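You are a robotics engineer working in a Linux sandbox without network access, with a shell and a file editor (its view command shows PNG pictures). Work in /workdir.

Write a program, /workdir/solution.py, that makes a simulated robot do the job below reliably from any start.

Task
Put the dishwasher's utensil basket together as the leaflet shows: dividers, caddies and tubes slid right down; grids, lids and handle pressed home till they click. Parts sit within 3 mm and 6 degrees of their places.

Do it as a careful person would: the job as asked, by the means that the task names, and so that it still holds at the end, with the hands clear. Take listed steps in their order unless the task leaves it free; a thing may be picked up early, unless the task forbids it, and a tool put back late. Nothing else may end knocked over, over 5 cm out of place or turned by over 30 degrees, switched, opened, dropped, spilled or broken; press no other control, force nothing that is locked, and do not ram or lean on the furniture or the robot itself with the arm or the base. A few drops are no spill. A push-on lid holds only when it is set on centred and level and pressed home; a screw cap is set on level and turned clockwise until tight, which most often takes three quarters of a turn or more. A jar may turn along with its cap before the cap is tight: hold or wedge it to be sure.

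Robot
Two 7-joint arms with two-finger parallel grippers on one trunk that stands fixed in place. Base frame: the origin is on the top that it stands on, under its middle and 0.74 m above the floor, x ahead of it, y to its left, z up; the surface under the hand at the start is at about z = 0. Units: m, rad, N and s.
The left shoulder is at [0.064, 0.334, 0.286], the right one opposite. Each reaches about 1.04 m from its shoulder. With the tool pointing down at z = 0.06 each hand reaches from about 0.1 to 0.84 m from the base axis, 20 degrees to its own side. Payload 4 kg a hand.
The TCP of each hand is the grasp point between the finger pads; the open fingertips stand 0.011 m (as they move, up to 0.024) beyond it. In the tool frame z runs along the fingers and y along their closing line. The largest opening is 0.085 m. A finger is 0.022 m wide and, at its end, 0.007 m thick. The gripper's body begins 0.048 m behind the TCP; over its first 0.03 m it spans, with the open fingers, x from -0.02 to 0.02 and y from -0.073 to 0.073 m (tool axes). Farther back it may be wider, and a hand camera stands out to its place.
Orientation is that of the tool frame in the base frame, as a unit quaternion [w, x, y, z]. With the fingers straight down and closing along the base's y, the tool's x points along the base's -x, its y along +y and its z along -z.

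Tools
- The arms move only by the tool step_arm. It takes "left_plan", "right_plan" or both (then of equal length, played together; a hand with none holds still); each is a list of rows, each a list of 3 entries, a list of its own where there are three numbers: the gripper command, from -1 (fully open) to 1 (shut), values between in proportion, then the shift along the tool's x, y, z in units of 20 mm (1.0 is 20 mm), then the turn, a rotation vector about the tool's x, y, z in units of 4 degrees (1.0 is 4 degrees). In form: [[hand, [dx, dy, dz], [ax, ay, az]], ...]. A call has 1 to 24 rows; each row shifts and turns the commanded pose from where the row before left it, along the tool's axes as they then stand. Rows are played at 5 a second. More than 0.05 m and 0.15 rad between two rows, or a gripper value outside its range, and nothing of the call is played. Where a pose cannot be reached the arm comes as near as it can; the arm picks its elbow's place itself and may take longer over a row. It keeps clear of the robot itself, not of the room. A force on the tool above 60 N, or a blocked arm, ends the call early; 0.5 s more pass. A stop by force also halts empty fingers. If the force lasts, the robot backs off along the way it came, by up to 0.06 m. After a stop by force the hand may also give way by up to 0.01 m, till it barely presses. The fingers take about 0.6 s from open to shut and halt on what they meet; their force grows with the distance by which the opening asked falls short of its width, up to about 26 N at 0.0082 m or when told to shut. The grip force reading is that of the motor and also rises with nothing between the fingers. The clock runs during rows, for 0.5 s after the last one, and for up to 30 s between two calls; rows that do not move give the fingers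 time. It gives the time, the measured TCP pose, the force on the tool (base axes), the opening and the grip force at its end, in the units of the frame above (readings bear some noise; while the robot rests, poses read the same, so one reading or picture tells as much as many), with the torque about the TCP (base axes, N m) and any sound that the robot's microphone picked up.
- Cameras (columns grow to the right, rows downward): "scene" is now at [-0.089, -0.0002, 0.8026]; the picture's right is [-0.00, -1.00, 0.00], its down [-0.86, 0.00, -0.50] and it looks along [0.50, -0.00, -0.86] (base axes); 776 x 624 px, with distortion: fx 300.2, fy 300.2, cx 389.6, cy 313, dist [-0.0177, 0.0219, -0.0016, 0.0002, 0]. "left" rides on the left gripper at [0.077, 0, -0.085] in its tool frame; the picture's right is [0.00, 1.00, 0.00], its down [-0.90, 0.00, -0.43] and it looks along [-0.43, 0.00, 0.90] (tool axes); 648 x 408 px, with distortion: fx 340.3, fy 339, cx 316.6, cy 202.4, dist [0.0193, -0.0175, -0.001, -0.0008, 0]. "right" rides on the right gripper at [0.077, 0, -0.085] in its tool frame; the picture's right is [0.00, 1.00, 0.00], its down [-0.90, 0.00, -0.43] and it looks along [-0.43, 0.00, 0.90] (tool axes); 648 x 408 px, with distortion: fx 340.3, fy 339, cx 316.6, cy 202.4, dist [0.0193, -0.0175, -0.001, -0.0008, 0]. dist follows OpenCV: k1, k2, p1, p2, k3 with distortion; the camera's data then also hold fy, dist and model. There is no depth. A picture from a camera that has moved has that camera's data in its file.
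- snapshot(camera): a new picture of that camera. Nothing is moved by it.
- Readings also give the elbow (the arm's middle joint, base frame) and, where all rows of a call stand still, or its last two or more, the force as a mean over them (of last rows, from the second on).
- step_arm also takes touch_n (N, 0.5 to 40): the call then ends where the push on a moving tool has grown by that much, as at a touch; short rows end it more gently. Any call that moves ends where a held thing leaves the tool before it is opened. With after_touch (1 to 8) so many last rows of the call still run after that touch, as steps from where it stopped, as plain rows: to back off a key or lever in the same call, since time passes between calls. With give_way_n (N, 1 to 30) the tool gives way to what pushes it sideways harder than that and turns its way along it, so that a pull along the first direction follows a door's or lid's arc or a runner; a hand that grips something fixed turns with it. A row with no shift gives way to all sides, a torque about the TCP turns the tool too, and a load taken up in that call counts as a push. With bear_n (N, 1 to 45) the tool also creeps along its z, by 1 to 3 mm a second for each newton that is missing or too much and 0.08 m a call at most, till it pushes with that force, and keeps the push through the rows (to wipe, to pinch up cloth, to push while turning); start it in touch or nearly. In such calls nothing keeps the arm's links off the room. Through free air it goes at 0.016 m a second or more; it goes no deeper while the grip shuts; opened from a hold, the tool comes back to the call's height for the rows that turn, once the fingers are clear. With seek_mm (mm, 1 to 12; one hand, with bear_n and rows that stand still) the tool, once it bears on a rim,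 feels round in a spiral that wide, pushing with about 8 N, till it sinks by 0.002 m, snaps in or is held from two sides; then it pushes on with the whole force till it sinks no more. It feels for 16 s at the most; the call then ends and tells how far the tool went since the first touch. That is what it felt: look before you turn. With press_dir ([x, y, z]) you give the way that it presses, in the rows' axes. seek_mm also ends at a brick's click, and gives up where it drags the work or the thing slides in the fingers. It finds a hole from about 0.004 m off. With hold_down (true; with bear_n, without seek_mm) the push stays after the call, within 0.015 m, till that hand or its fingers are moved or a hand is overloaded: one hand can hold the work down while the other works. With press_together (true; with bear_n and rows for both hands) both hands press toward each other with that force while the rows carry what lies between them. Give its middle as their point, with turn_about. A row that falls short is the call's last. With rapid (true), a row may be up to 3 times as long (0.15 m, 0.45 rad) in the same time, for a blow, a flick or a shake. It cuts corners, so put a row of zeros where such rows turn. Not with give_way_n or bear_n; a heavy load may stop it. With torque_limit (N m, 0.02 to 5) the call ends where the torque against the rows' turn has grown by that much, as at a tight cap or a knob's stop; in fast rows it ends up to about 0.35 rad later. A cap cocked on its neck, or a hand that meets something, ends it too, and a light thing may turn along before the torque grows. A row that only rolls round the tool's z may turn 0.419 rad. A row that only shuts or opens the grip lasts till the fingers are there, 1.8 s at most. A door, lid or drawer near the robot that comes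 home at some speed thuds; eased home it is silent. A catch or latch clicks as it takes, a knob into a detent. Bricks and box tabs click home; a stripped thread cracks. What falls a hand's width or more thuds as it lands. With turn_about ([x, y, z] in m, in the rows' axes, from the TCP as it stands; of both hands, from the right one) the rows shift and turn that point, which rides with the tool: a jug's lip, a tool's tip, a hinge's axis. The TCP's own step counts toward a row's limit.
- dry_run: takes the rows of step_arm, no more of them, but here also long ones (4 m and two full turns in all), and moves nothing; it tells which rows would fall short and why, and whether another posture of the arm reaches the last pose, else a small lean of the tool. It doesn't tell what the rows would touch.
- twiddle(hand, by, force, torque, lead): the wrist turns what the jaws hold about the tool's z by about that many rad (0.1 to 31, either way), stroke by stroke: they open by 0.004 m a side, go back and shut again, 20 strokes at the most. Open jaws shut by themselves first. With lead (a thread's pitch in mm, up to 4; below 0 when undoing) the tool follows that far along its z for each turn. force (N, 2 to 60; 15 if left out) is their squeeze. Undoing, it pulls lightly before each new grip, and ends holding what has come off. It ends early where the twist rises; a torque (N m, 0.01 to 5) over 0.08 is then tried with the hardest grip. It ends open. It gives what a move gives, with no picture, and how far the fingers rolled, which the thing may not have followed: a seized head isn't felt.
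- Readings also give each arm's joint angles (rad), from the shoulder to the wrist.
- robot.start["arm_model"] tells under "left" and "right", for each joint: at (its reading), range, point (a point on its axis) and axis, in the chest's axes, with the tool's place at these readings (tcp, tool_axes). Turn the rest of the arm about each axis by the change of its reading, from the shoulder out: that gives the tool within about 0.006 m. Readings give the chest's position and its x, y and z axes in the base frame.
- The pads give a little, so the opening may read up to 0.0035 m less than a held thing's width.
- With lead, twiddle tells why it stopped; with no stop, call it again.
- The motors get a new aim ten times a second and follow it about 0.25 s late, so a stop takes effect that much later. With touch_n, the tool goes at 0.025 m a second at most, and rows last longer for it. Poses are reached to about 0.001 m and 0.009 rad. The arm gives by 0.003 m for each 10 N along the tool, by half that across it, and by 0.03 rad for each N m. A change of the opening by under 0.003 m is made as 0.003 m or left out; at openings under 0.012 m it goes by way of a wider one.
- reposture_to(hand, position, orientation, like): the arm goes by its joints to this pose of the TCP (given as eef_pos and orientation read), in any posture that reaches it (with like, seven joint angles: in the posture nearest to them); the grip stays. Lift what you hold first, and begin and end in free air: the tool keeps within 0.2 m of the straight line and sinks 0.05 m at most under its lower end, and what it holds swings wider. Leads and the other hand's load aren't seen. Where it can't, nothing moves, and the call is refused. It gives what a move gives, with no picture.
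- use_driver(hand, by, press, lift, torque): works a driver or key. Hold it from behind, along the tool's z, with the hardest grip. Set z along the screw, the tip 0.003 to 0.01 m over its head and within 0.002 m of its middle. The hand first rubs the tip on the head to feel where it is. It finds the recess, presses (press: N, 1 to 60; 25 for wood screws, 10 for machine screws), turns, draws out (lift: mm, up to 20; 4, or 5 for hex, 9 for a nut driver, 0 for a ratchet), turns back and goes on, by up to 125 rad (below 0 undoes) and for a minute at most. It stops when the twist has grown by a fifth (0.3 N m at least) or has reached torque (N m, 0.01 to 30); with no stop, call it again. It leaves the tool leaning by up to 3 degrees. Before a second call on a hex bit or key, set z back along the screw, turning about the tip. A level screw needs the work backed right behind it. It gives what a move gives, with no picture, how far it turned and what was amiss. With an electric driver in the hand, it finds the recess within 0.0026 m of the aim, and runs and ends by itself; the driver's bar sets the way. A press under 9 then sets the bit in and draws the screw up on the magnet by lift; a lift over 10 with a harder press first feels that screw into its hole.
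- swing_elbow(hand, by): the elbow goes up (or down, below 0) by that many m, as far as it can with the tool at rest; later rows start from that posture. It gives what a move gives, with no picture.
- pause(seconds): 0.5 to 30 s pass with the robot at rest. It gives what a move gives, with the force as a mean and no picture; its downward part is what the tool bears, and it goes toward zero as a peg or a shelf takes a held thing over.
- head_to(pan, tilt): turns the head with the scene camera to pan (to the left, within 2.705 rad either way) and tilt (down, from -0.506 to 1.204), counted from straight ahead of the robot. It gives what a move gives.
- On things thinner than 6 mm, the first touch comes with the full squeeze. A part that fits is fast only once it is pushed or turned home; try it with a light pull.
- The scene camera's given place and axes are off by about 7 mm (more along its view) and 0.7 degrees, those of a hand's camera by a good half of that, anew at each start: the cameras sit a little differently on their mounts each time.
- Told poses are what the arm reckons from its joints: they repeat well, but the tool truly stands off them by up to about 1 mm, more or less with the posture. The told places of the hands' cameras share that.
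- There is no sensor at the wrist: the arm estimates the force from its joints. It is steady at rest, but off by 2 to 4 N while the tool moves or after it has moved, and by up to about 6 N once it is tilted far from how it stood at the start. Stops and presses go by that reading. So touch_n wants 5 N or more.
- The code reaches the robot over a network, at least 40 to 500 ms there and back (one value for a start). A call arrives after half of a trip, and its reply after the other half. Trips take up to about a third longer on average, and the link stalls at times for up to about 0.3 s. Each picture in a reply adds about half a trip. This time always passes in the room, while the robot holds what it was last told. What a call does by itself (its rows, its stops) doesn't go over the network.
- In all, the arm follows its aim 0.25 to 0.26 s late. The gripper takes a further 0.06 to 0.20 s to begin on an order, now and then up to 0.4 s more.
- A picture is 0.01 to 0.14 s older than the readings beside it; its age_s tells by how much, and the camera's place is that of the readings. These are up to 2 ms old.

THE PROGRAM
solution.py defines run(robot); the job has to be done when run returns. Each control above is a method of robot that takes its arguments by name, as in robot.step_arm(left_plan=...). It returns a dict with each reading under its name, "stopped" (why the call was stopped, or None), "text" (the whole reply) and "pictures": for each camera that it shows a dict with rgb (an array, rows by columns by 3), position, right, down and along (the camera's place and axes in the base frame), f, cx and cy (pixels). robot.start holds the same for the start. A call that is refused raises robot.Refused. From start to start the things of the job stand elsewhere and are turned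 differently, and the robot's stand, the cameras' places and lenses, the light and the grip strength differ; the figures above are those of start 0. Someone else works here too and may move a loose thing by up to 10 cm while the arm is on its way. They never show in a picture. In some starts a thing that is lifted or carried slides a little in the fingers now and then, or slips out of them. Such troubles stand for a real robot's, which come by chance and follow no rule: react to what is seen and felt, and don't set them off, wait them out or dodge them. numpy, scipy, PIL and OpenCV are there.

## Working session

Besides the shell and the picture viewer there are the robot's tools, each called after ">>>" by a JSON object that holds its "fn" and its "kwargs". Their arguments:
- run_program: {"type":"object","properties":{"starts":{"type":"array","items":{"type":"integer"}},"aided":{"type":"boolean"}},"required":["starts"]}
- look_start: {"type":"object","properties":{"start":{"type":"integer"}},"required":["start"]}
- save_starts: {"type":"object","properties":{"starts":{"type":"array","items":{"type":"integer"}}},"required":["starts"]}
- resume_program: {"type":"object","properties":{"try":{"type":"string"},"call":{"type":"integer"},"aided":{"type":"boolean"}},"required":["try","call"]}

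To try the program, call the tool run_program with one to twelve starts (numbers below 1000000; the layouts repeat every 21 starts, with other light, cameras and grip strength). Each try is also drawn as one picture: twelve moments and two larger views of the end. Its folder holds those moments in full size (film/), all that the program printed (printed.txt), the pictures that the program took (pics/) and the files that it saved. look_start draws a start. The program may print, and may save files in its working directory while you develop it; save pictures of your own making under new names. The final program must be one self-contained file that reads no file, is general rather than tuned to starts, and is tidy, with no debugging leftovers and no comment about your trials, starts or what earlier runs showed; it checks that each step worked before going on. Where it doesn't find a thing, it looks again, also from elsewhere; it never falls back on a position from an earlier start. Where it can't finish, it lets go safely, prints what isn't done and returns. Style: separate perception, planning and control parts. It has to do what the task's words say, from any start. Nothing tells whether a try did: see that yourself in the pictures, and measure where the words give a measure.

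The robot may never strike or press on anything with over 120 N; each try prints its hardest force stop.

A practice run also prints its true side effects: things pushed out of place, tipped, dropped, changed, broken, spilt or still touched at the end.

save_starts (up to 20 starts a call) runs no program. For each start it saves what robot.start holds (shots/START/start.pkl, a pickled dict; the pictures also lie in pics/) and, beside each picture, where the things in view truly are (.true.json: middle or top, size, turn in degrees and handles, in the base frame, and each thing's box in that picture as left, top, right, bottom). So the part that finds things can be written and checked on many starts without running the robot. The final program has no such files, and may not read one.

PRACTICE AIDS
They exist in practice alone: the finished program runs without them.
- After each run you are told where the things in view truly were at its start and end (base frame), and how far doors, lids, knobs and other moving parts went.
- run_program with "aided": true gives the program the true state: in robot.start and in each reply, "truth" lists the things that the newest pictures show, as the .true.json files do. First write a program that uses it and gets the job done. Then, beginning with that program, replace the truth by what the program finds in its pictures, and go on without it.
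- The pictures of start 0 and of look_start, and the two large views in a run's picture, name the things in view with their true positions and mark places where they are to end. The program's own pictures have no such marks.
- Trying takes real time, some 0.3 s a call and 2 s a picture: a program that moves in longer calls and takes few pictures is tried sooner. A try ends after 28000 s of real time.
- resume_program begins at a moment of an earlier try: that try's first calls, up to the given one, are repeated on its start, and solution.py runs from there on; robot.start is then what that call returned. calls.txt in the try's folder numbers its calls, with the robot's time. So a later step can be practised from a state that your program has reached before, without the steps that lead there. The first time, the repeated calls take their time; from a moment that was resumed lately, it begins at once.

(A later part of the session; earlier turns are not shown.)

```bash
cd /workdir/dev/src; cat d_finding.py e_kinematics.py
```

```text
from c_vision import *  #DEV


# ======================================================================
# Perception: finding things
# ======================================================================

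RESTING = (4 * MM, 4 * MM, 2 * MM, 0.03, 0.03, 0.08)
STANDING = (3 * MM, 3 * MM, 0.3 * MM, 0.0005, 0.0005, 0.02)
CALIBRATED = (0.6 * MM,) * 3 + (0.002,) * 3
WORK_VIEWS = [(0.4 * MM,) * 3 + (0.002,) * 3, (0.8 * MM,) * 3 + (0.003,) * 3]
UNCALIBRATED = (5 * MM,) * 3 + (0.006,) * 3
LIKELY, SURE, CLEARLY = 0.45, 0.66, 0.06      # qualities of a fit, and a difference between two
STILL = (1.5 * MM, 1.5 * MM, 0.7 * MM, 0.01, 0.01, 0.03)
LYING = (2 * MM,) * 3 + (0.03,) * 3


def is_upright(body):
    return body.pose[2, 2] > np.cos(4 * DEG) and body.pose[2, 3] < 8 * MM


def spun(body, vector):
    """The body's pose, turned about its middle."""
    return frame(body.middle) @ turn(*vector) @ frame(-body.middle) @ body.pose


def corners_of(box):
    return np.array([[box[i, 0], box[j, 1], box[k, 2]] for i in (0, 1) for j in (0, 1) for k in (0, 1)])


def resting(shape, tilt=np.eye(4)):
    """The shape tilted and set on the table, its middle over the origin."""
    lowest = min(apply(tilt, corners_of(box))[:, 2].min() for box in shape.hull)
    return shift(*-apply(tilt, shape.middle)[:2], -lowest) @ tilt


def silhouette(view, solids):
    """A mask of the pixels that these (pose, boxes) cover."""
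    mask = np.zeros(view.size[::-1], np.uint8)
    for pose, boxes in solids:
        for box in boxes:
            corners = apply(pose, corners_of(box))
            if np.all((corners - view.pose[:3, 3]) @ view.pose[:3, 2] > 0):
                cv2.fillConvexPoly(mask, cv2.convexHull((8 * view.project(corners)).astype(np.int32)), 1, shift=3)
    return mask.astype(np.float32)


def unexplained(view, known):
    """A mask of the pixels that neither the robot nor a known thing covers."""
    solids = [(body.pose, body.shape.bounds[None]) for body in known if body.shape is not TRAY]
    return 1 - silhouette(view, [*solids, *view.blinds])


def overlap(views, body, others):
    """How well the body's silhouette matches the patch of its colour, 0 to 1."""
    both, either = 0.0, 1.0
    around = body.shape.bounds + np.array([[-12 * MM], [12 * MM]])
    for view in views:
        weight = silhouette(view, [(body.pose, [around])]) * unexplained(view, [o for o in others if o is not body])
        mask, likeness = silhouette(view, [(body.pose, body.shape.hull)]), view.likeness(body.shape.colours)
        both += (weight * mask * likeness).sum()
        either += (weight * np.maximum(mask, likeness)).sum()
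    return both / either


def proposals(views, shape, rest, known, area, count):
    """Places in the area (low and high corner) where the pictures have a patch like the shape."""
    step = np.clip(shape.radius / 8, 5 * MM, 15 * MM)
    xs, ys = (np.arange(low, high, step) for low, high in np.transpose(area))
    cells = np.stack(np.meshgrid(xs, ys, 0.0, indexing="ij"), -1)[:, :, 0]
    inside = apply(rest, shape.face_points)
    around = apply(rest, shape.outline + 3 * step * shape.normals[shape.main].sum(1))
    around = around[box_distance(apply(inverse(rest), around * (1, 1, 0) + UP * np.clip(
        around[:, 2:], inside[:, 2].min(), inside[:, 2].max())), shape.bounds[None]) > 2 * step]
    levels = np.unique(np.quantile(inside[:, 2], [0.15, 0.4, 0.65, 0.9]).round(2))
    volume = np.zeros((len(levels), *cells.shape[:2], 2), np.float32)
    for view in views:
        mask = unexplained(view, known)
        likeness = view.likeness(shape.colours) * (view.texture if shape.perforated else 1)
        layers = cv2.GaussianBlur(np.dstack([likeness * mask, mask]), (0, 0), 2)
        for layer, level in zip(volume, levels):
            layer += sample(layers, view.project(cells + UP * level)) * view.covers(cells + UP * level)[..., None]
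    volume = volume[..., 0] / (volume[..., 1] + 0.3)
    points = np.concatenate([inside, around])
    weights = np.r_[np.full(len(inside), 1 / len(inside)), np.full(len(around), -0.7 / len(around))]
    level_of = np.abs(points[:, 2:] - levels).argmin(1)
    half = int(np.hypot(*points.T[:2]).max() / step) + 2
    heat = np.zeros(cells.shape[:2], np.float32)
    for yaw in range(0, 360, 15):
        kernels = np.zeros((len(levels), 2 * half + 1, 2 * half + 1), np.float32)
        offsets = np.round(apply(turn(z=yaw * DEG), points)[:, :2] / step).astype(int) + half
        np.add.at(kernels, (level_of, *offsets.T), weights)
        heat = np.maximum(heat, sum(cv2.filter2D(layer, -1, kernel, borderType=cv2.BORDER_CONSTANT)
                                    for layer, kernel in zip(volume, kernels)))
    for _ in range(count):
        best = np.unravel_index(heat.argmax(), heat.shape)
        if heat[best] < 0.12:
            return
        HEAT[0] = heat[best]  #LOG
        yield cells[best]
        heat[np.linalg.norm(cells - cells[best], axis=2) < 0.6 * shape.radius] = 0


def best_views(views, body, others, count):
    points = body.shape.face_points[thinned(np.arange(len(body.shape.face_points)), 300)]
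    merits = [in_sight(view, body, points, others).mean() / view.pixel_size(body.middle) for view in views]
    return [views[k] for k in np.argsort(merits)[::-1][:count] if merits[k] > 0.25 * max(merits)]


def share_in_sight(views, body, others):
    """How much of what the best of the views could show of the body it does show."""
    points = body.shape.face_points[thinned(np.arange(len(body.shape.face_points)), 300)]
    eyes = [apply(inverse(body.pose), view.pose[:3, 3]) for view in views]
    return max(in_sight(view, body, points, others).sum() / (1 + (~hidden_by(body.shape.bars, eye, points, 0.4 * MM)).sum())
               for view, eye in zip(views, eyes))


def quality(views, body, others=()):
    """How well the pictures bear out the body's edges and colour, 0 to 1."""
    share, count = agreement(views, body, others)
    fills = [sample(view.likeness(body.shape.colours), view.project(places)[None])[0]
             for view in views for places in [face_places(view, body, others)] if len(places)]
    if not fills:
        return 0.0
    return share * count / (count + 15) * min(1.0, np.concatenate(fills).mean() / 0.6)


def fit_alone(views, body, others, spread, view_spread, reaches=(3, 2, 1.5), about=None):
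    """Fits one body and tells its quality; the cameras give way for this fit only."""
    poses = [view.pose for view in views]
    play = Play(frame(body.middle) if about is None else about, spread)
    fit(views, {body: play}, others, [view_spread] * len(views), reaches=reaches)
    merit = quality(views, body, others)
    for view, pose in zip(views, poses):
        view.pose = pose
    return merit


def locate(views, shape, poses, span, others, spread=RESTING, view_spread=CALIBRATED, keep=4, most_views=4):
    """The body that fits best within `span` of one of the poses, and its quality."""
    probe = Body(shape, poses[0])
    views = best_views(views, probe, others, most_views)
    if not views:
        return probe, 0.0
    step = max(span / 5, 2 * MM)
    shifts = lattice_of(step, span, span, 0)
    scores = search(views, probe, poses, shifts, step, others)
    tried, results = [], []
    for row in np.argsort(-scores.max(1)):
        if len(tried) == keep or any(gap_between(poses[row], pose)[1] < 25 * DEG for pose in tried):
            continue
        tried.append(poses[row])
        body = Body(shape, frame(shifts[scores[row].argmax()]) @ poses[row])
        for fine in (step / 2, step / 4)[:1 + (step > 4 * MM)]:
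            turned = [spun(body, (0, 0, k * min(fine / shape.radius, 5 * DEG))) for k in range(-2, 3)]
            near = lattice_of(fine, 3 * fine, 3 * fine, 0)
            fine_scores = search(views, body, turned, near, fine, others)
            best_turn, best_shift = np.unravel_index(fine_scores.argmax(), fine_scores.shape)
            body.pose = frame(near[best_shift]) @ turned[best_turn]
        results.append((body, fit_alone(views, body, others, spread, view_spread, (4, 3, 2, 1.5))))
    return max(results, key=lambda result: result[1] + overlap(views, result[0], others))


def check_turn(views, body, others, **options):
    """Tries the body at all turns about its own axis, since several of them look much alike."""
    poses = [body.pose @ turn(z=yaw * DEG) for yaw in range(0, 360, 10 if body.shape is TUBE else 90)]
    return locate(views, body.shape, poses, 6 * MM, others, most_views=5, **options)


def stands_free(body, others):
    """Whether the body keeps out of the other things and out from under the leaflet."""
    def clashes(other):
        local = apply(inverse(other.pose), body.middle)
        if other.shape is body.shape is TRAY:
            return np.linalg.norm(local) < TRAY.radius
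        if other.shape is LEAFLET:
            return local[0] > 0 and abs(local[1]) < 0.21
        inside = box_distance(local[None], other.shape.hull)[0] < 0 or np.linalg.norm(local - other.shape.middle) < 12 * MM
        return inside and TRAY not in (body.shape, other.shape)

    return not any(map(clashes, others))


def area_around(point, reach):
    return np.array([point[:2] - reach, point[:2] + reach])


def find(views, shape, known, area, count, tilt=np.eye(4), yaws=range(0, 360, 10), **options):
    """Up to `count` bodies of the shape that rest in the area and are not known yet."""
    rest, found, doubtful = shift(z=2 * MM * (shape is not BASKET)) @ resting(shape, tilt), [], []
    for place in proposals(views, shape, rest, known, area, 4 + 2 * count):
        poses = [frame(place) @ turn(z=yaw * DEG) @ rest for yaw in yaws]
        body, merit = locate(views, shape, poses, max(0.4 * shape.radius, 16 * MM), [*known, *found], **options)
        if merit > 0.7 * LIKELY and shape in (CADDY, TUBE):
            body, merit = check_turn(views, body, [*known, *found], **options)
        LOG.append((shape.name, np.r_[place[:2], HEAT[0]], merit, body))  #LOG
        if merit > SURE and stands_free(body, [*known, *found]):
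            found.append(body)
        elif merit > LIKELY:
            doubtful.append((merit, body))
        if len(found) == count:
            break
    for _, body in sorted(doubtful, key=lambda item: -item[0]):
        if len(found) < count and stands_free(body, [*known, *found]):
            found.append(body)
    return found


def follow(views, body, others, spread):
    """Where a body is now that has stayed about where it was, and the quality of that."""
    others, near = [other for other in others if other is not body], Body(body.shape, body.pose)
    merit = fit_alone(views, near, others, spread, CALIBRATED, (3, 3, 2, 1.5))
    if merit < SURE:
        poses = [spun(body, (0, 0, yaw * DEG)) for yaw in range(-12, 13, 3)]
        farther, farther_merit = locate(views, body.shape, poses, 14 * MM, others, spread)
        if farther_merit > merit + CLEARLY:
            return farther, farther_merit
    return near, merit


def calibrate(views, basket):
    """How a hand's camera really sits on its mount, from views of the basket; None if they disagree."""
    shifts = lattice_of(2 * MM, 18 * MM, 18 * MM, 14 * MM)
    seen = np.concatenate([shifts[search([view], basket, [basket.pose], shifts, 2 * MM)[0].argmax()]
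                           for view in views])
    rows = np.vstack([np.hstack([np.eye(3)[:, :2], -view.pose[:3, :3]]) for view in views])
    weights = np.ones(len(seen))
    for _ in range(6):
        errors = np.linalg.lstsq(rows * weights[:, None], seen * weights, rcond=None)[0]
        weights = 1 / np.hypot(rows @ errors - seen, 1.5 * MM)
    trial = Body(BASKET, shift(*errors[:2]) @ basket.pose)
    for view in views:
        view.pose = view.told @ frame(errors[2:])
    rest = fit(views, {trial: Play(trial.pose, STANDING)}, view_spread=[(0.4 * MM,) * 3 + (0.001,) * 3] * len(views),
               mount_spread=(3 * MM,) * 3 + (0.01,) * 3, reaches=(3, 3, 2, 1.5, 1.5))
    if np.mean([agreement([view], trial)[0] for view in views]) < 0.62:
        return None
    basket.pose = trial.pose
    return frame(errors[2:]) @ rest


def turn_basket_right(views, basket):
    """Puts the side with the tubes' channels where the views of the long walls show it."""
    def match(pose):
        offsets = []
        for view in views:
            edges = Edges(view, Body(BASKET, pose), most=4000)
            x, y, z = BASKET.points[edges.index].T
            near_side = y * apply(inverse(pose), view.pose[:3, 3])[1] > 0
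            at_channels = (np.abs(np.abs(x) - 52 * MM) < 15 * MM) & (np.abs(y) > 41 * MM) & (z < 62 * MM)
            offsets += list(edges.match(2.0)[near_side & at_channels])
        MATCH.append((np.nan_to_num(np.exp(-np.square(offsets) / 0.8)).mean(), len(offsets)))  #LOG
        return np.nan_to_num(np.exp(-np.square(offsets) / 0.8)).sum() / (len(offsets) + 1)

    basket.pose = max(basket.pose, basket.pose @ turn(z=np.pi), key=match)


def see_in_hand(views, part, held, others):
    """Finds how the part lies between the pads, where it may have slid or turned; tells the quality."""
    tool = views[0].tool
    part.pose = tool @ held
    poses = [tool @ turn(y=angle * DEG) @ held for angle in range(-16, 17, 2)]
    shifts = lattice_of(1.5 * MM, 12 * MM, 0, 12 * MM) @ tool[:3, :3].T
    scores = sum(search(views, part, poses, shifts, 1.5 * MM, others, main_only) for main_only in (True, False))
    best_pose, best_shift = np.unravel_index(scores.argmax(), scores.shape)
    results, rest = [], [other for other in others if other is not part]
    for pose, doubt in ((part.pose, 0), (frame(shifts[best_shift]) @ poses[best_pose], CLEARLY)):
        trial = Body(part.shape, pose)
        merit = fit_alone(views, trial, rest, in_hand_spread(part), CALIBRATED, (3, 3, 2), tool)
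        results.append((merit + agreement(views, trial, rest, True)[0] - doubt, merit, trial.pose))
    _, merit, part.pose = max(results, key=lambda result: result[0])
    return merit


def between_pads(body, held, before):
    """A pose in the tool frame with only what flat pads allow: a slide along them and a turn about their line."""
    motion = held @ inverse(before)
    return held if body.shape is TUBE else frame(motion[:3, 3] * (1, 0, 1)) @ turn(y=rotation_vector(motion)[1]) @ before


def find_tumbled(views, shape, known, area, count):
    return []


def in_hand_spread(part):
    return 3 * MM, 0.6 * MM, 3 * MM, 0.005, 0.05, 0.05 if part.shape is TUBE else 0.007
LOG=[];HEAT=[0];MATCH=[]  #LOG
from d_finding import *  #DEV


# ======================================================================
# Planning: the arms' reach
# ======================================================================

DOWN = turn(y=np.pi)


def euler_zyz(matrix):
    tilt = np.arctan2(np.hypot(matrix[0, 2], matrix[1, 2]), matrix[2, 2])
    first = np.arctan2(matrix[1, 2], matrix[0, 2])
    rest = rotation((0, -tilt, 0)) @ rotation((0, 0, -first)) @ matrix
    last = heading(rest)
    return np.array([first, tilt, last]), np.array([wrap(first + np.pi), -tilt, wrap(last + np.pi)])


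class Kinematics:
    """One arm, as a ball shoulder, an elbow and a ball wrist."""

    def __init__(self, model, chest):
        self.at, self.limits = np.array(model["at"]), np.array(model["range"])
        self.points = apply(chest, model["point"])
        self.axes = unit(model["axis"]) @ chest[:3, :3].T
        self.tool = chest @ frame(model["tcp"], squared_up(np.transpose(model["tool_axes"])))
        self.upright, points, axes = self.forward(np.zeros(7))
        self.signs = np.sign(axes.sum(1))
        self.shoulder = np.r_[points[0, :2], points[1, 2]]
        self.upper, self.fore, self.hand = np.diff([*points[1::2, 2], self.upright[2, 3]])

    def forward(self, joints):
        """The tool's pose, and a point on each joint's axis and its direction."""
        carried, points, axes = np.eye(4), [], []
        for point, axis, angle in zip(self.points, self.axes, joints - self.at):
            points.append(apply(carried, point))
            axes.append(carried[:3, :3] @ axis)
            spin = rotation(axis * angle)
            carried = carried @ frame(point - spin @ point, spin)
        return carried @ self.tool, np.array(points), np.array(axes)

    def postures(self, pose, swivel):
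        line = pose[:3, 3] - self.hand * pose[:3, 2] - self.shoulder
        cosine = (line @ line - self.upper ** 2 - self.fore ** 2) / (2 * self.upper * self.fore)
        if not -1 < cosine < np.cos(0.45):
            return
        elbow, bearing = np.arccos(cosine), np.arctan2(line[1], line[0])
        pitch = np.arccos(unit(line)[2]) - np.arctan2(self.fore * np.sin(elbow), self.upper + self.fore * cosine)
        upper = rotation(unit(line) * swivel) @ rotation((0, 0, bearing)) @ rotation((0, pitch, 0))
        shoulder = min(euler_zyz(upper), key=lambda angles: abs(angles[2])) if swivel else (bearing, pitch, 0)
        fore = upper @ rotation((0, elbow, 0))
        for wrist in euler_zyz(fore.T @ pose[:3, :3] @ self.upright[:3, :3].T):
            yield np.r_[shoulder, elbow, wrist] * self.signs

    def room(self, joints):
        """How far the joints are from their limits, the rolling ones counting for half."""
        return np.min(np.minimum(joints - self.limits[:, 0], self.limits[:, 1] - joints) / (2, 1, 2, 1, 2, 1, 2))

    def solve(self, pose, near=None):
        """Joints for the pose with the elbow up, or None; with `near`, only in that posture."""
        for swivel in (0, 0.3, -0.3):
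            for joints in self.postures(pose, swivel):
                like = abs(joints[4]) < 2.0 if near is None else np.abs(joints - near)[4:].max() < 1.2
                if like and self.room(joints) > 0.04:
                    return joints
        return None

    def links(self, joints):
        """The upper arm and forearm as boxes."""
        _, points, axes = self.forward(joints)
        return [(frame(points[k], np.column_stack([axes[k], np.cross(along, axes[k]), along])),
                 block(55, 50, (-45, length / MM + 45))[None])
                for k, length in ((1, self.upper), (3, self.fore))
                for along in [axes[k + 1] * self.signs[k + 1]]]
```

```bash
cd /workdir/dev/src; cat f_world.py g_routes.py
```

```text
from e_kinematics import *  #DEV


# ======================================================================
# Planning: what the leaflet asks for
# ======================================================================

HALF_TURN = turn(z=np.pi)


@dataclass(frozen=True)
class Handling:
    """How one kind of part is held and put in; lengths in its own frame."""
    width: float            # between the pads
    depth: float            # height of the fingertips
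    mouth: float            # height above its seat at which it enters
    key: tuple              # the point that has to meet the mouth
    plate: bool = False     # goes into slots; held by its faces
    railed: bool = False    # goes into a channel; only one way round
    clicks: bool = False

    @property
    def turns(self):
        return [np.eye(4)] if self.railed else [np.eye(4), HALF_TURN]


COVER = Handling(6 * MM, 12 * MM, 8 * MM, (0, 0, 0), clicks=True)
HANDLING = {
    DIVIDER: Handling(3 * MM, 64 * MM, 96 * MM, (0, 41.5 * MM, 0), plate=True),
    HANDLE: Handling(10 * MM, 126 * MM, 96 * MM, (0, 41.5 * MM, 0), plate=True, clicks=True),
    CADDY: Handling(56 * MM, 45 * MM, 56 * MM, (-30.7 * MM, 0, 6 * MM), railed=True),
    TUBE: Handling(24 * MM, 60 * MM, 56 * MM, (-17.7 * MM, 0, 6 * MM), railed=True),
    SPOON_GRID: COVER, FORK_GRID: COVER, LID: COVER,
}


@dataclass(eq=False)
class Seat:
    """A part's place in the basket or, if `on` is given, on the part in that seat."""
    shape: Shape
    pose: np.ndarray
    on: "Seat" = None
    part: Body = None


def leaflet_seats():
    """All seats, in the order of the leaflet's steps."""
    def pair(shape, x, y, z, mirrored=False, yaw=0.0):
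        return [Seat(shape, shift(side * x * MM, y * MM, z * MM) @ turn(z=yaw + np.pi * (mirrored and side < 0)))
                for side in (1, -1)]

    caddies = pair(CADDY, 134.7, 0, 0, mirrored=True)
    return [*pair(DIVIDER, 52, 0, 4), *pair(SPOON_GRID, 26, 0, 92), *pair(FORK_GRID, 78, 0, 92), *caddies,
            *(Seat(LID, shift(z=62 * MM), caddy) for caddy in caddies),
            *pair(TUBE, 52, -65.3, 0, yaw=-np.pi / 2), Seat(HANDLE, shift(z=4 * MM))]


class World:
    """What is known to stand on the table."""

    def __init__(self):
        self.seats = leaflet_seats()
        self.basket, self.things = None, []

    @property
    def assembly(self):
        return [self.basket, *(seat.part for seat in self.seats if seat.part in self.things)]

    def next_seats(self):
        """The empty seats of the first step that isn't done."""
        empty = [seat for seat in self.seats if not seat.part]
        return [seat for seat in empty if seat.shape is empty[0].shape]

    def loose(self, shape):
        return [body for body in self.things if body.shape is shape and body not in self.assembly]

    def missing(self, shape):
        wanted = {LEAFLET: 1, TRAY: 2}.get(shape) or sum(seat.shape is shape and not seat.part for seat in self.seats)
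        return wanted - len(self.loose(shape))

    def host(self, seat):
        return seat.on.part if seat.on else self.basket

    def offset(self, seat, part):
        """How far the part's middle stands from its place in the seat, as a twist in the seat's frame."""
        middle = frame(part.shape.middle)
        relative = inverse(self.host(seat).pose @ seat.pose) @ part.pose
        return min((twist_between(middle, relative @ way @ middle) for way in HANDLING[part.shape].turns),
                   key=lambda twist: np.linalg.norm(twist[3:]))

    def sits_in(self, seat, part, height):
        """Whether the part is true to the seat, and no more than that height above it."""
        offset = self.offset(seat, part)
        return np.linalg.norm(offset[:2]) < 3 * MM and np.linalg.norm(offset[3:]) < 6 * DEG and offset[2] < height

    def fill(self, seat, part):
        """Notes the part as seated; one that has no play becomes a piece of its host."""
        seat.part, host = part, self.host(seat)
        if not HANDLING[seat.shape].railed:
            host.shape = host.shape.joined(seat.shape, seat.pose)
            self.things.remove(part)

    def loosen_dividers(self):
        """Counts the dividers as loose again, since only their weight holds them in."""
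        self.basket.shape = BASKET
        for seat in self.seats:
            if seat.part and seat.shape is DIVIDER:
                self.things.append(Body(DIVIDER, self.basket.pose @ seat.pose))
                seat.part = None
            elif seat.part and not seat.on and not HANDLING[seat.shape].railed:
                self.basket.shape = self.basket.shape.joined(seat.shape, seat.pose)

    def put(self, body, pose):
        """Gives a body a new pose; what hangs on the basket goes along with that."""
        motion = pose @ inverse(body.pose)
        for each in self.assembly if body is self.basket else [body]:
            each.pose = motion @ each.pose


# ======================================================================
# Planning: grips
# ======================================================================

WIDEST = 85 * MM


@dataclass(eq=False)
class Grip:
    """A way to hold a thing, in the thing's frame."""
    pose: np.ndarray        # of the tool
    width: float            # between the pads
    retreat: np.ndarray     # the shift that takes the open fingers well clear of the thing
    cost: float
    seating: bool = False   # whether the part can be put into its seat like this

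    @property
    def opening(self):
        return min(self.width + 20 * MM, WIDEST)

    def backed(self, share=1.0):
        return frame(share * self.retreat) @ self.pose


def seating_grips(shape):
    """Grips from above, upright first and then leaning about the closing line."""
    handling, grips = HANDLING[shape], []
    retreat = UP * (shape.bounds[1, 2] - handling.depth + 30 * MM)
    for lean, way in product(np.radians([0, 12, -12, 22, -22, 31, -31, 39, -39]), handling.turns):
        depth = handling.depth + (11 * MM * abs(np.sin(lean)) if handling is COVER else 0)
        pose = way @ shift(z=depth) @ turn(z=-np.pi / 2 * handling.plate) @ turn(y=lean) @ DOWN
        grips.append(Grip(pose @ shift(z=-fingertip(handling.width)), handling.width, retreat,
                          abs(lean) / (12 * DEG), seating=True))
    return grips


def pinch_sites(shape):
    """Middle, closing line and width wherever two opposite faces fit between the pads."""
    for point, normal in zip(*box_faces(shape.hull, 20 * MM)):
        enter, leave = ray_spans(point, -normal[None], shape.hull)
        widths = leave[(enter < leave) & (leave > 2 * MM) & (leave < WIDEST - 1.5 * MM) & (normal.sum() > 0)]
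        for width in np.unique(widths.astype(float).round(5)):
            if box_distance(point - normal[None] * (width + 0.2 * MM), shape.hull)[0] > 0:
                yield point - normal * width / 2, normal, width


def pinches(body, leans=(0, 20, -20, 40, -40)):
    """Grips on the body as it lies, leaning by these degrees from the steepest; the best first."""
    shape, down, grips = body.shape, -body.pose[2, :3], []
    for middle, closing, width in pinch_sites(shape):
        steepest = down - closing * (down @ closing)
        if np.linalg.norm(steepest) < 0.35:
            continue
        lever = np.linalg.norm(np.cross(middle - shape.middle, closing))
        for lean, side, beyond in product(np.radians(leans), (1, -1), (12 * MM, 1.5 * MM)):
            ahead = rotation(closing * lean) @ unit(steepest)
            axes = np.column_stack([np.cross(side * closing, ahead), side * closing, ahead])
            pose = frame(middle, axes) @ shift(z=beyond - fingertip(width))
            if separation(pose, hand_boxes(width + 2 * MM), np.eye(4), shape.hull) > 0:
                depth = beyond + ((middle - corners_of(shape.bounds)) @ ahead).max()
                cost = (lever / (25 * MM) + np.arccos(np.clip(ahead @ down, -1, 1)) / (20 * DEG)
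                        + 1.5 * (beyond < 5 * MM) + 1.5 * (width > WIDEST - 5 * MM))
                grips.append(Grip(pose, width, -ahead * (depth + 30 * MM), cost))
    return sorted(grips, key=lambda grip: grip.cost)
from f_world import *  #DEV


# ======================================================================
# Planning: keeping clear
# ======================================================================

CARRY_HEIGHT = 0.135


class Solid:
    """Boxes at a pose, and the room to leave around them."""

    def __init__(self, pose, boxes, margin=0.0):
        self.pose, self.boxes, self.margin = pose, np.reshape(boxes, (-1, 2, 3)), margin
        middles = apply(pose, self.boxes.mean(1))
        halves = (self.boxes[:, 1] - self.boxes[:, 0]) / 2 @ np.abs(pose[:3, :3]).T
        self.low, self.high = (middles - halves).min(0), (middles + halves).max(0)

    def gap(self, other):
        return separation(self.pose, self.boxes, other.pose, other.boxes)

    def meets(self, other, extra=0.0):
        margin = self.margin + other.margin + extra
        return max((self.low - other.high).max(), (other.low - self.high).max()) < margin and self.gap(other) < margin


def clear(solids, obstacles, extra=0.0):
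    return not any(solid.meets(obstacle, extra) for solid in solids for obstacle in obstacles)


TABLE = Solid(np.eye(4), block(2000, 2000, (-50, 0)), 1 * MM)
MAST = Solid(np.eye(4), block((-130, 70), 45, (0, 850)), 8 * MM)
UNSURVEYED = [Solid(np.eye(4), block(2000, 2000, (0, 170))), Solid(np.eye(4), block((630, 2000), 2000, (0, 270)))]


def hand_solids(arm, tool, opening=None):
    """The hand and what it holds; with an opening given, the empty hand."""
    solids = [Solid(tool, hand_boxes(arm.opening if opening is None else opening))]
    if arm.load and opening is None:
        solids.append(Solid(tool @ arm.held, arm.load.shape.bounds))
    return solids


def arm_solids(arm, joints, opening=None, margin=0.0):
    solids = [Solid(*link) for link in arm.kinematics.links(joints)]
    solids += hand_solids(arm, arm.kinematics.forward(joints)[0], opening)
    for solid in solids:
        solid.margin = margin
    return solids


def base_solid(arm):
    return Solid(frame(arm.kinematics.shoulder * (1, 1, 0)), block(46, 46, (0, 335)), 10 * MM)


def park_pose(arm):
    side = np.sign(arm.kinematics.shoulder[1])
    return shift(0.27, 0.6 * side, 0.31) @ turn(z=-side * 130 * DEG) @ DOWN


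def look_pose(arm, target, azimuth, elevation, distance):
    """The tool's pose that has its camera look at the target from this direction, past the fingers."""
    eye = target + distance * rotation((0, 0, azimuth)) @ rotation((0, -elevation, 0))[:, 0]
    return frame(eye) @ turn(z=azimuth + np.pi) @ turn(y=elevation - 70 * DEG) @ DOWN @ frame(-arm.camera[:3, 3])


def swing_legs(kinematics, start, end):
    """A swing cut into legs in which the tool keeps near the straight line."""
    places = np.array([kinematics.forward(joints)[0][:3, 3] for joints in np.linspace(start, end, 9)])
    straying = np.linalg.norm(places - np.linspace(places[0], places[-1], 9), axis=1).max()
    if straying < 0.18 and places[:, 2].min() > places[[0, -1], 2].min() - 0.04:
        return [end]
    return swing_legs(kinematics, start, (start + end) / 2) + swing_legs(kinematics, (start + end) / 2, end)


class Space:
    """Where the arms can be and go."""

    def __init__(self, world, arms):
        self.world, self.arms = world, arms
        self.unknown = UNSURVEYED
        self.random = np.random.default_rng(0)

    def other(self, arm):
        return next(other for other in self.arms if other is not arm)

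    def thing_solids(self, without=()):
        held = [arm.load for arm in self.arms]
        solids = [Solid(body.pose, body.shape.hull, 2.5 * MM) for body in self.world.things
                  if body not in without and body not in held]
        for leaflet in self.world.loose(LEAFLET):
            behind = frame(leaflet.pose[:3, 3]) @ turn(z=heading(leaflet.pose))
            solids += [Solid(leaflet.pose, block((0, 60), 210, (0, 297)), 6 * MM),
                       Solid(behind, block((190, 900), 2000, (0, 2000)))]
        return solids

    def obstacles(self, arm, without=(), parked=False):
        """All that the arm has to keep clear of; the other arm where it is, or parked."""
        other = self.other(arm)
        joints = other.kinematics.solve(park_pose(other)) if parked else other.joints
        return [TABLE, MAST, base_solid(other), *arm_solids(other, joints, margin=25 * MM),
                *self.unknown, *self.thing_solids(without)]

    @staticmethod
    def stands_clear(arm, joints, obstacles, opening=None, extra=0.0):
        solids = arm_solids(arm, joints, opening)
        return clear(solids, obstacles, extra) and clear(solids[2:], [base_solid(arm), solids[0]], extra)

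    def reachable(self, arm, pose, obstacles):
        joints = arm.kinematics.solve(pose)
        return joints is not None and self.stands_clear(arm, joints, obstacles, extra=8 * MM)

    def effort(self, arm, poses, obstacles, opening=None):
        """How awkward it is for the arm to go through these poses; infinite if it can't."""
        joints, worst = None, 0.0
        for pose in poses:
            joints = arm.kinematics.solve(pose, joints)
            if joints is None or not self.stands_clear(arm, joints, obstacles, opening):
                return np.inf
            tightness = 10 * max(0.0, 0.15 - arm.kinematics.room(joints)) + 4 * max(0.0, 0.9 - abs(joints[3]))
            worst = max(worst, tightness + 3 * abs(joints[2]))
        return worst

    @staticmethod
    def raised(arm, pose, near=None):
        """The pose moved up till the hand and its load are at carrying height, or as far as it reaches."""
        for rise in np.arange(CARRY_HEIGHT - min(solid.low[2] for solid in hand_solids(arm, pose)), 1 * MM, -10 * MM):
            if arm.kinematics.solve(shift(z=rise) @ pose, near) is not None:
                return shift(z=rise) @ pose
        return pose

    def goes_straight(self, arm, goal):
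        obstacles = self.obstacles(arm)
        postures = [arm.kinematics.solve(blend(arm.aim, goal, share), arm.joints) for share in (0.25, 0.5, 0.75, 1)]
        return all(joints is not None and self.stands_clear(arm, joints, obstacles) for joints in postures)

    def route(self, arm, goal):
        """Postures to swing through, the last of them at the goal; None if no way is found."""
        start, end = arm.joints, arm.kinematics.solve(goal)
        obstacles = [copy(obstacle) for obstacle in self.obstacles(arm)]
        for solid, obstacle in product(arm_solids(arm, start), obstacles):
            if solid.meets(obstacle):
                obstacle.margin = solid.gap(obstacle)

        def is_free(joints):
            way_gone = min(np.abs(joints - start).max(), np.abs(joints - end).max())
            return self.stands_clear(arm, joints, obstacles, extra=min(40 * MM * way_gone - 2 * MM, 10 * MM))

        def joins(first, second):
            count = 2 + int(np.abs(second - first).max() / 0.04)
            return all(map(is_free, self.random.permutation(np.linspace(first, second, count))))

        if end is None or not is_free(end):
            return None
        path = [start, end] if joins(start, end) else self.detour(arm, start, end, is_free, joins)
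        return path and [leg for ends in zip(path, path[1:]) for leg in swing_legs(arm.kinematics, *ends)]

    def detour(self, arm, start, end, is_free, joins, count=300):
        """Grows paths from both ends through postures near the direct swing, till they meet."""
        noise = self.random.normal(0, (0.5, 0.3, 0.15, 0.4, 0.3, 0.4, 0.5), (count, 7))
        shares = self.random.uniform(0, 1, (count, 1))
        trees = [[start]], [[end]]
        for via in start + shares * (end - start) + noise * np.linspace(0.2, 1.6, count)[:, None]:
            if arm.kinematics.room(via) < 0.04 or not is_free(via):
                continue
            nearest = [[tree[0], *sorted(tree[1:], key=lambda path: np.abs(path[-1] - via).max())[:2]] for tree in trees]
            paths = [next(([*path, via] for path in tried if joins(path[-1], via)), None) for tried in nearest]
            if all(paths):
                return paths[0] + paths[1][-2::-1]
            for tree, path in zip(trees, paths):
                tree += [path] if path else []
        return None

    def watch_poses(self, arm, points, lowest):
        """Poses from which this arm's camera sees the points while the other hand works down to `lowest`."""
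        worker = self.other(arm)
        blockers = [*self.thing_solids(), Solid(worker.pose, hand_boxes(worker.opening))]
        closing, options = np.arctan2(*worker.pose[1::-1, 1]), []
        for turned, elevation, distance in product(np.radians(range(0, 360, 15)), (32, 42), (0.3, 0.37)):
            pose = look_pose(arm, points.mean(0), closing + turned, elevation * DEG, distance)
            eye = (pose @ arm.camera)[:3, 3]
            hidden = np.any([hidden_by(solid.boxes, apply(inverse(solid.pose), eye),
                                       apply(inverse(solid.pose), points), 1 * MM) for solid in blockers], axis=0)
            own_side = unit(eye - points.mean(0)) @ unit(arm.kinematics.shoulder - worker.kinematics.shoulder)
            cost = hidden.mean() + 0.4 * np.sin(turned) ** 2 - 0.15 * own_side + elevation / 200 + distance
            if hidden.mean() < 0.7:
                options.append((cost, pose))
        obstacles = self.obstacles(arm)
        for share in (0.5, 1):
            joints = worker.kinematics.solve(blend(worker.pose, lowest, share), worker.joints)
            obstacles += [] if joints is None else arm_solids(worker, joints, margin=25 * MM)
        return (pose for _, pose in sorted(options, key=lambda option: option[0]) if self.reachable(arm, pose, obstacles))

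    def open_spots(self, without):
        """Places on the bare table before the robot, those with most room around them first."""
        spots = lattice_of(0.03, 0.15, 0.3, 0) + (0.3, 0, 0)
        others = [*self.thing_solids(without), MAST, *map(base_solid, self.arms),
                  Solid(self.world.basket.pose, block(165, (-80, 50), (0, 100)))]
        room = np.min([box_distance(apply(inverse(solid.pose), spots + UP * height), solid.boxes)
                       for solid in others for height in (3 * MM, 40 * MM)], axis=0)
        merits = np.minimum(room, 0.1) - 0.25 * np.linalg.norm(spots - (0.3, 0.03, 0), axis=1)
        return spots[np.argsort(-merits)[:4]]
```

```bash
cd /workdir/dev/src; cat h_ways.py i_arm.py
```

```text
from g_routes import *  #DEV


# ======================================================================
# Planning: how a part gets to its seat
# ======================================================================

MEETING_PLACE = np.array([0.36, 0.0, 0.27])
POURING_ANGLE = 130 * DEG


@dataclass
class Pick:
    arm: object
    part: Body
    grip: Grip
    cost: float


@dataclass
class Placing:
    """Where a held part goes next: into a seat, into the other hand or, with neither, onto the table."""
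    goal: np.ndarray        # in the frame of the seat's host, or else in the base frame
    cost: float
    seat: Seat = None
    taking: Grip = None


def cheapest(options):
    return min((option for option in options if option and option.cost < np.inf),
               key=lambda option: option.cost, default=None)


def approach(pose, grip):
    """Poses of the tool on its way off a thing at this pose, with the grip opened."""
    away = unit(pose[:3, :3] @ grip.retreat)
    poses = [frame(away * distance) @ pose @ grip.pose for distance in (0 if grip.seating else 3.5 * MM, 0.03, 0.07)]
    return [*poses, shift(z=0.06) @ poses[-1]]


class Planner:
    def __init__(self, world, space):
        self.world, self.space = world, space
        self.failed = []        # poses of the tool at which something went wrong

    def failures_at(self, tool):
        gaps = [gap_between(tool, pose) for pose in self.failed]
        return sum(distance < 8 * MM and angle < 8 * DEG for distance, angle in gaps)

    def picks(self, part, grips):
        """The ways to take hold of the part with these grips."""
        itself = [Solid(part.pose, part.shape.hull, 0.3 * MM)]
        around = [TABLE, *self.space.thing_solids([part])]
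        obstacles = {arm: self.space.obstacles(arm, [part], parked=True) + itself for arm in self.space.arms}
        for grip in grips:
            poses = approach(part.pose, grip)
            if not clear([Solid(poses[0], finger_boxes(grip.width))], around):
                continue
            ways = []
            for arm in self.space.arms:
                across = 1.5 * (part.middle[1] * arm.kinematics.shoulder[1] < -0.03)
                effort = self.space.effort(arm, poses, obstacles[arm], grip.opening)
                ways += [Pick(arm, part, grip, grip.cost + across + effort)] if effort < np.inf else []
            yield from sorted(ways, key=lambda way: way.cost)

    def direct_pick(self, part, seats):
        """The best way to take the part straight to one of the seats, or None."""
        ways = []
        for pick in self.picks(part, seating_grips(part.shape)):
            if not ways or pick.cost < cheapest(ways).cost:
                seating = self.seating(pick.arm, part, pick.grip, seats)
                setbacks = 3 * self.failures_at(part.pose @ pick.grip.pose)
                ways += [replace(pick, cost=pick.cost + seating.cost + setbacks)] if seating else []
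        return cheapest(ways)

    def best_pick(self, parts, seats):
        """A pick that leads to a seat, at once or by a second grip; failing that, one that moves a part."""
        direct, fallback = cheapest(self.direct_pick(part, seats) for part in parts), None
        if direct:
            return direct
        for part in parts:
            grips = [grip for grip in pinches(part) if not self.failures_at(part.pose @ grip.pose)]
            fallback = fallback or next(self.picks(part, grips), None)
            useful = (grip for grip in grips if self.stands_up(part, grip) or any(self.takings(part, grip)))
            for pick in islice(self.picks(part, useful), 30):
                if self.onward(pick.arm, part, pick.grip, seats):
                    return pick
        return fallback

    def onward(self, arm, part, grip, seats):
        """What brings a part that is held like this nearer to a seat, or None."""
        return (self.seating(arm, part, grip, seats) or self.stopover(arm, part, grip, seats)
                or self.handover(arm, part, grip, seats))

    def seating(self, arm, part, grip, seats):
        if not grip.seating:
            return None
        obstacles, ways = self.space.obstacles(arm, [part], parked=True), []
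        for seat, way in product(seats, HANDLING[part.shape].turns):
            goal = seat.pose @ way
            pose = self.world.host(seat).pose @ goal
            effort = self.space.effort(arm, approach(pose, grip), obstacles, grip.width + 10 * MM)
            camera_outward = part.shape is LID and (goal @ grip.pose)[0, 0] > 0
            failures = self.failures_at(pose @ grip.pose)
            ways += [Placing(goal, effort + 2 * camera_outward + 3 * failures, seat)] if failures < 2 else []
        return cheapest(ways)

    @staticmethod
    def stands_up(part, grip):
        """Whether the part can be stood on the table from this grip."""
        return not HANDLING[part.shape].plate and Solid(grip.pose, hand_boxes(grip.opening)).low[2] > 1 * MM

    def stopover(self, arm, part, grip, seats):
        """Where to stand the part so that it can be taken straight to a seat from there, or None."""
        if not self.stands_up(part, grip):
            return None
        obstacles, start = self.space.obstacles(arm, [part], parked=True), part.pose
        for spot in self.space.open_spots([part]):
            ways = []
            for yaw in range(0, 360, 45):
                part.pose = goal = frame(spot) @ turn(z=yaw * DEG)
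                effort = self.space.effort(arm, approach(goal, grip), obstacles, grip.opening)
                if effort < np.inf and clear([Solid(goal, part.shape.bounds)], self.space.thing_solids([part]), 8 * MM):
                    pick = self.direct_pick(part, seats)
                    ways += [Placing(goal, effort + pick.cost)] if pick else []
            part.pose = start
            if ways:
                return cheapest(ways)
        return None

    @staticmethod
    def takings(part, grip):
        """The seating grips that a second hand can take while the first one has this grip."""
        first = [Solid(grip.backed(share), hand_boxes(opening))
                 for share, opening in ((0, grip.width), (0, grip.opening), (0.5, grip.opening))]
        return (taking for taking in seating_grips(part.shape)[:10]
                if clear([Solid(taking.backed(share), hand_boxes(taking.opening)) for share in (0, 0.5)], first, 8 * MM))

    def handover(self, arm, part, grip, seats):
        """Where in the air the other hand can take the part over and go on to a seat, or None."""
        taker = self.space.other(arm)
        takings = (taking for taking in self.takings(part, grip) if self.seating(taker, part, taking, seats))
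        obstacles = {each: self.space.obstacles(each, [part], parked=True) for each in (arm, taker)}
        across = unit(taker.kinematics.shoulder - arm.kinematics.shoulder)
        ways = []
        for taking, axes in product(islice(takings, 2), Rotation.random(1500, 0).as_matrix()):
            giving_way, taking_way = axes @ grip.pose[:3, 2], axes @ taking.pose[:3, 2]
            if max(giving_way[2], taking_way[2]) > 0.15 or unit(giving_way - taking_way) @ across < 0.75:
                continue
            goal = frame(MEETING_PLACE, axes) @ frame(-part.shape.middle)
            paths = {arm: [goal @ grip.backed(share) for share in (0, 2)],
                     taker: [goal @ taking.backed(share) for share in (0, 1, 2)]}
            effort = sum(self.space.effort(each, paths[each], obstacles[each], WIDEST) for each in paths)
            if effort < np.inf:
                giving, coming = (arm_solids(each, each.kinematics.solve(paths[each][0]), WIDEST) for each in paths)
                if clear(giving[:2], coming, 40 * MM) and clear(coming[:2], giving, 40 * MM):
                    ways.append(Placing(goal, taking.cost + effort + giving_way[2] + taking_way[2], taking=taking))
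        return cheapest(ways)

    def laying(self, arm, part, grip):
        """Where to lay the held part down in the open, as flat as the hand allows; or None."""
        obstacles = self.space.obstacles(arm, [part], parked=True)
        roll = 50 * DEG * (HANDLING[part.shape].plate and grip.width < 20 * MM)
        tilt = frame(axes=(turn(x=roll) @ DOWN @ inverse(grip.pose))[:3, :3])
        rest = resting(part.shape, np.eye(4) if self.stands_up(part, grip) and grip.seating else tilt)
        rest = shift(z=max(0.0, -Solid(rest @ grip.pose, hand_boxes(grip.width)).low[2])) @ rest
        for spot in self.space.open_spots([part]):
            goals = [frame(spot) @ turn(z=yaw * DEG) @ rest for yaw in range(0, 360, 30)]
            way = cheapest(Placing(goal, self.space.effort(arm, approach(goal, grip), obstacles, grip.opening))
                           for goal in goals
                           if clear([Solid(goal, part.shape.bounds)], self.space.thing_solids([part])))
            if way:
                return way
        return None

    def basket_spot(self):
        """The nearest pose of the basket with room for the parts that hang on it; None if it has that."""
        basket = self.world.basket
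        others = self.space.thing_solids(self.world.assembly)
        needs = [(np.eye(4), BASKET.bounds)]
        for seat in self.world.seats:
            if HANDLING[seat.shape].railed:
                grip = seating_grips(seat.shape)[0]
                needs += [(seat.pose, seat.shape.bounds), (seat.pose @ grip.pose, hand_boxes(grip.opening))]

        def is_roomy(pose, extra):
            return clear((Solid(pose @ place, boxes) for place, boxes in needs), others, extra)

        if is_roomy(basket.pose, 1.5 * MM):
            return None
        moves = [(*offset[:2], yaw * DEG) for offset in lattice_of(5 * MM, 0.09, 0.09, 0) for yaw in (0, 8, -8, 16, -16)]
        moves.sort(key=lambda move: np.hypot(*move[:2]) + 0.12 * abs(move[2]))
        for extra, (x, y, yaw) in product((7 * MM, 2 * MM), moves):
            pose = shift(x, y) @ basket.pose @ turn(z=yaw)
            if is_roomy(pose, extra):
                return pose
        return None

    def basket_slide(self, goal):
        """A pick with which the basket can be slid to the goal, or None."""
        basket = self.world.basket
        for pick in self.picks(basket, [grip for grip in pinches(basket, leans=[0]) if abs(grip.pose[1, 1]) > 0.9]):
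            obstacles = self.space.obstacles(pick.arm, self.world.assembly, parked=True)
            if self.space.effort(pick.arm, approach(goal, pick.grip), obstacles, pick.grip.opening) < 1:
                return pick
        return None

    def pouring(self):
        """A pick of the basket, a spot on the table and the basket's poses that tip it out there; or None."""
        basket = self.world.basket
        grips = [grip for grip in pinches(basket, leans=(50, -50))
                 if abs(grip.pose[1, 1]) > 0.9 and not self.failures_at(basket.pose @ grip.pose)]
        dividers = sum(seat.pose[0, 3] for seat in self.world.seats if seat.part and seat.shape is DIVIDER)
        grips.sort(key=lambda grip: grip.cost + 2 * (dividers * grip.pose[0, 2] > 0))
        others = self.space.thing_solids(self.world.assembly)
        for pick in islice(self.picks(basket, grips), 16):
            obstacles = self.space.obstacles(pick.arm, self.world.assembly, parked=True)
            for spot in self.space.open_spots([]):
                ways = []
                for yaw in range(0, 360, 20):
                    poses = pouring_poses(frame(spot) @ turn(z=yaw * DEG), np.sign(pick.grip.pose[0, 2]))
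                    if clear((Solid(pose, basket.shape.bounds) for pose in poses), [*others, MAST], 10 * MM):
                        tools = [pose @ pick.grip.pose for pose in poses]
                        ways.append(Placing(poses, self.space.effort(pick.arm, tools, obstacles, pick.grip.width)))
                if cheapest(ways):
                    return pick, spot, cheapest(ways).goal
        return None


def pouring_poses(spot, end):
    """Poses that tip the basket over its end (1 or -1) along the spot's x, and then draw it off."""
    lip, poses = np.array([end * BASKET.bounds[1, 0], 0, BASKET.bounds[1, 2]]), []
    for angle in np.linspace(0, POURING_ANGLE, 11):
        tipped = turn(y=angle) @ turn(z=np.pi * (end < 0)) @ frame(-lip)
        height = np.interp(angle, (0, np.pi / 2), (CARRY_HEIGHT, 25 * MM))
        poses.append(spot @ shift(-55 * MM, 0, height - Solid(tipped, BASKET.bounds).low[2]) @ tipped)
    return [*poses, spot @ shift(-30 * MM, 0, 70 * MM) @ inverse(spot) @ poses[-1]]
from h_ways import *  #DEV


# ======================================================================
# Control: one arm
# ======================================================================

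TOUCH = 8.0


class Trouble(Exception):
    """A step didn't work at this place; the job looks there and tries anew."""

    def __init__(self, text, place=None):
        super().__init__(text)
        self.place = place


class Arm:
    def __init__(self, robot, readings, name):
        self.robot, self.readings, self.name = robot, readings, name
        chest = frame(readings["chest position"], np.transpose(readings["chest axes"]))
        self.kinematics = Kinematics(readings["arm_model"][name], chest)
        self.load, self.grip = None, None       # the body in the fingers, and how it is held
        self.command, self.clicked = -1.0, False
        self.mount, self.camera = np.eye(4), np.eye(4)
        told = self.picture().told
        self.aim, self.camera = self.pose, inverse(self.pose) @ told

    def read(self, key):
        return np.array(self.readings[f"{self.name}_{key}"])

    @property
    def pose(self):
        return frame(self.read("eef_pos"), Rotation.from_quat(np.roll(self.read("orientation"), -1)).as_matrix())

    @property
    def joints(self):
        return self.read("joint angles")

    @property
    def opening(self):
        return float(self.read("opening"))

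    @property
    def held(self):
        """The load's pose in the tool frame."""
        return inverse(self.grip.pose)

    def has_between_pads(self, width):
        return max(0.4 * width, width - 6 * MM) < self.opening < width + 3 * MM

    def call(self, control, **arguments):
        """Runs one of the robot's controls; tells why it stopped short, or None."""
        reply = getattr(self.robot, control)(**arguments)
        self.readings.update(reply)
        self.clicked |= any(sound in str(reply.get("heard")) for sound in ("snap", "click"))
        note_reply(self, control, arguments, reply)  #LOG
        if reply["stopped"]:
            self.aim = self.pose
        if self.load:
            self.load.pose = self.pose @ self.held
            if self.opening < self.grip.width and not self.has_between_pads(self.grip.width):
                lost, self.load = self.load, None
                raise Slipped(lost)
        return reply["stopped"]

    def play(self, rows, **options):
        return self.call("step_arm", **{f"{self.name}_plan": rows}, **options)

    def move(self, *goals, stride=25 * MM, **options):
        """Goes straight from goal to goal; tells why it stopped short, or None."""
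        poses = [self.aim]
        for goal in goals:
            start = poses[-1]
            distance, angle = gap_between(start, goal)
            count = int(max(distance, angle * 0.2) / stride - 1e-6) + 1
            poses += [blend(start, goal, (k + 1) / count) for k in range(count)]
        steps = [inverse(before) @ after for before, after in zip(poses, poses[1:])]
        rows = [[self.command, (step[:3, 3] / 0.02).tolist(), (rotation_vector(step) / (4 * DEG)).tolist()]
                for step in steps]
        for first in range(0, len(rows), 24):
            self.aim = poses[min(first + 24, len(rows))]
            stopped = self.play(rows[first:first + 24], **options)
            if stopped:
                return stopped
        return None

    def feel(self, *goals, stride=5 * MM, touch=TOUCH):
        """Like move, but slowly and only up to a touch."""
        return self.move(*goals, stride=stride, touch_n=touch)

    def rise(self, height, **options):
        return self.move(shift(z=height) @ self.aim, **options)

    def swing(self, joints, goal):
        """Goes by the joints to the goal; tells why it stopped short, or None."""
        orientation = np.roll(Rotation.from_matrix(goal[:3, :3]).as_quat(), 1)
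        start, self.aim = self.aim, goal
        try:
            return self.call("reposture_to", hand=self.name, position=goal[:3, 3].tolist(),
                             orientation=orientation.tolist(), like=joints.tolist())
        except self.robot.Refused as refusal:
            note("refused", refusal)  #LOG
            self.aim = start
            return str(refusal)

    def set_fingers(self, opening):
        command = float(np.clip(1 - 2 * opening / WIDEST, -1, 1))
        if command != self.command:
            self.command = command
            self.play([[command, [0, 0, 0], [0, 0, 0]]] * 3)

    def press(self, limit):
        """Pushes down, from a touch, till a click or that force; then eases off again."""
        start, depth = self.aim, 0.0
        while not self.clicked and abs(self.read("ft_force")[2]) < limit and depth < 24 * MM:
            depth += 2 * MM
            self.rise(-2 * MM, stride=1 * MM)
        self.move(shift(z=2 * MM) @ start, stride=4 * MM)

    def picture(self):
        self.call("pause", seconds=0.5)
        reply = self.robot.snapshot(camera=self.name)
        view = View(reply["pictures"][self.name], self.mount)
        view.tool = view.told @ inverse(self.camera)
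        note_picture(self, reply, view)  #LOG
        return view


class Slipped(Trouble):
    def __init__(self, body):
        super().__init__(f"the {body.shape.name} slipped out of the fingers", body.middle * (1, 1, 0))
        self.body = body


# ======================================================================
# Control: getting about
# ======================================================================

class Pilot:
    def __init__(self, space):
        self.space = space

    def travel(self, arm, goal):
        """Takes the hand up, across and down to the goal."""
        distance, angle = gap_between(arm.aim, goal)
        if not (distance < 0.05 and angle < 0.25 and self.space.goes_straight(arm, goal)):
            self.swing_to(arm, self.space.raised(arm, goal))
        for _ in range(2):
            if np.allclose(arm.aim, goal) or not arm.feel(goal, touch=10.0):
                break
        distance, angle = gap_between(arm.pose, goal)
        if distance > 5 * MM or angle > 3 * DEG:
            arm.rise(20 * MM)
            raise Trouble(f"the {arm.name} hand was held up on its way", goal[:3, 3])

    def swing_to(self, arm, goal):
        lifted = self.space.raised(arm, arm.aim, arm.joints)
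        if lifted is not arm.aim:
            arm.move(lifted)
        for _ in range(3):
            route = self.space.route(arm, goal)
            note_route(arm, route)  #LOG
            if route is None:
                break
            poses = [*(arm.kinematics.forward(joints)[0] for joints in route[:-1]), goal]
            if not any(map(arm.swing, route, poses)):
                return
        raise Trouble(f"the {arm.name} arm finds no way to its goal")

    def park(self, arm):
        if gap_between(arm.aim, park_pose(arm))[0] > 0.01:
            self.travel(arm, park_pose(arm))

    def make_way_for(self, arm):
        """Parks the other arm; if this one hems that in, this one first."""
        other = self.space.other(arm)
        try:
            self.park(other)
        except Slipped:
            raise
        except Trouble:
            self.park(arm)
            self.park(other)

    def picture(self, arm):
        """A picture from where the hand is, with the robot's own parts marked as hiding."""
        view, other = arm.picture(), self.space.other(arm)
        view.blinds = [(view.tool, finger_boxes(arm.opening)), (other.pose, hand_boxes(other.opening))]
        for each in self.space.arms:
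            base = base_solid(each)
            view.blinds += [*each.kinematics.links(each.joints), (base.pose, base.boxes)]
        return view

    def picture_from(self, arm, pose):
        self.travel(arm, pose)
        return self.picture(arm)
```

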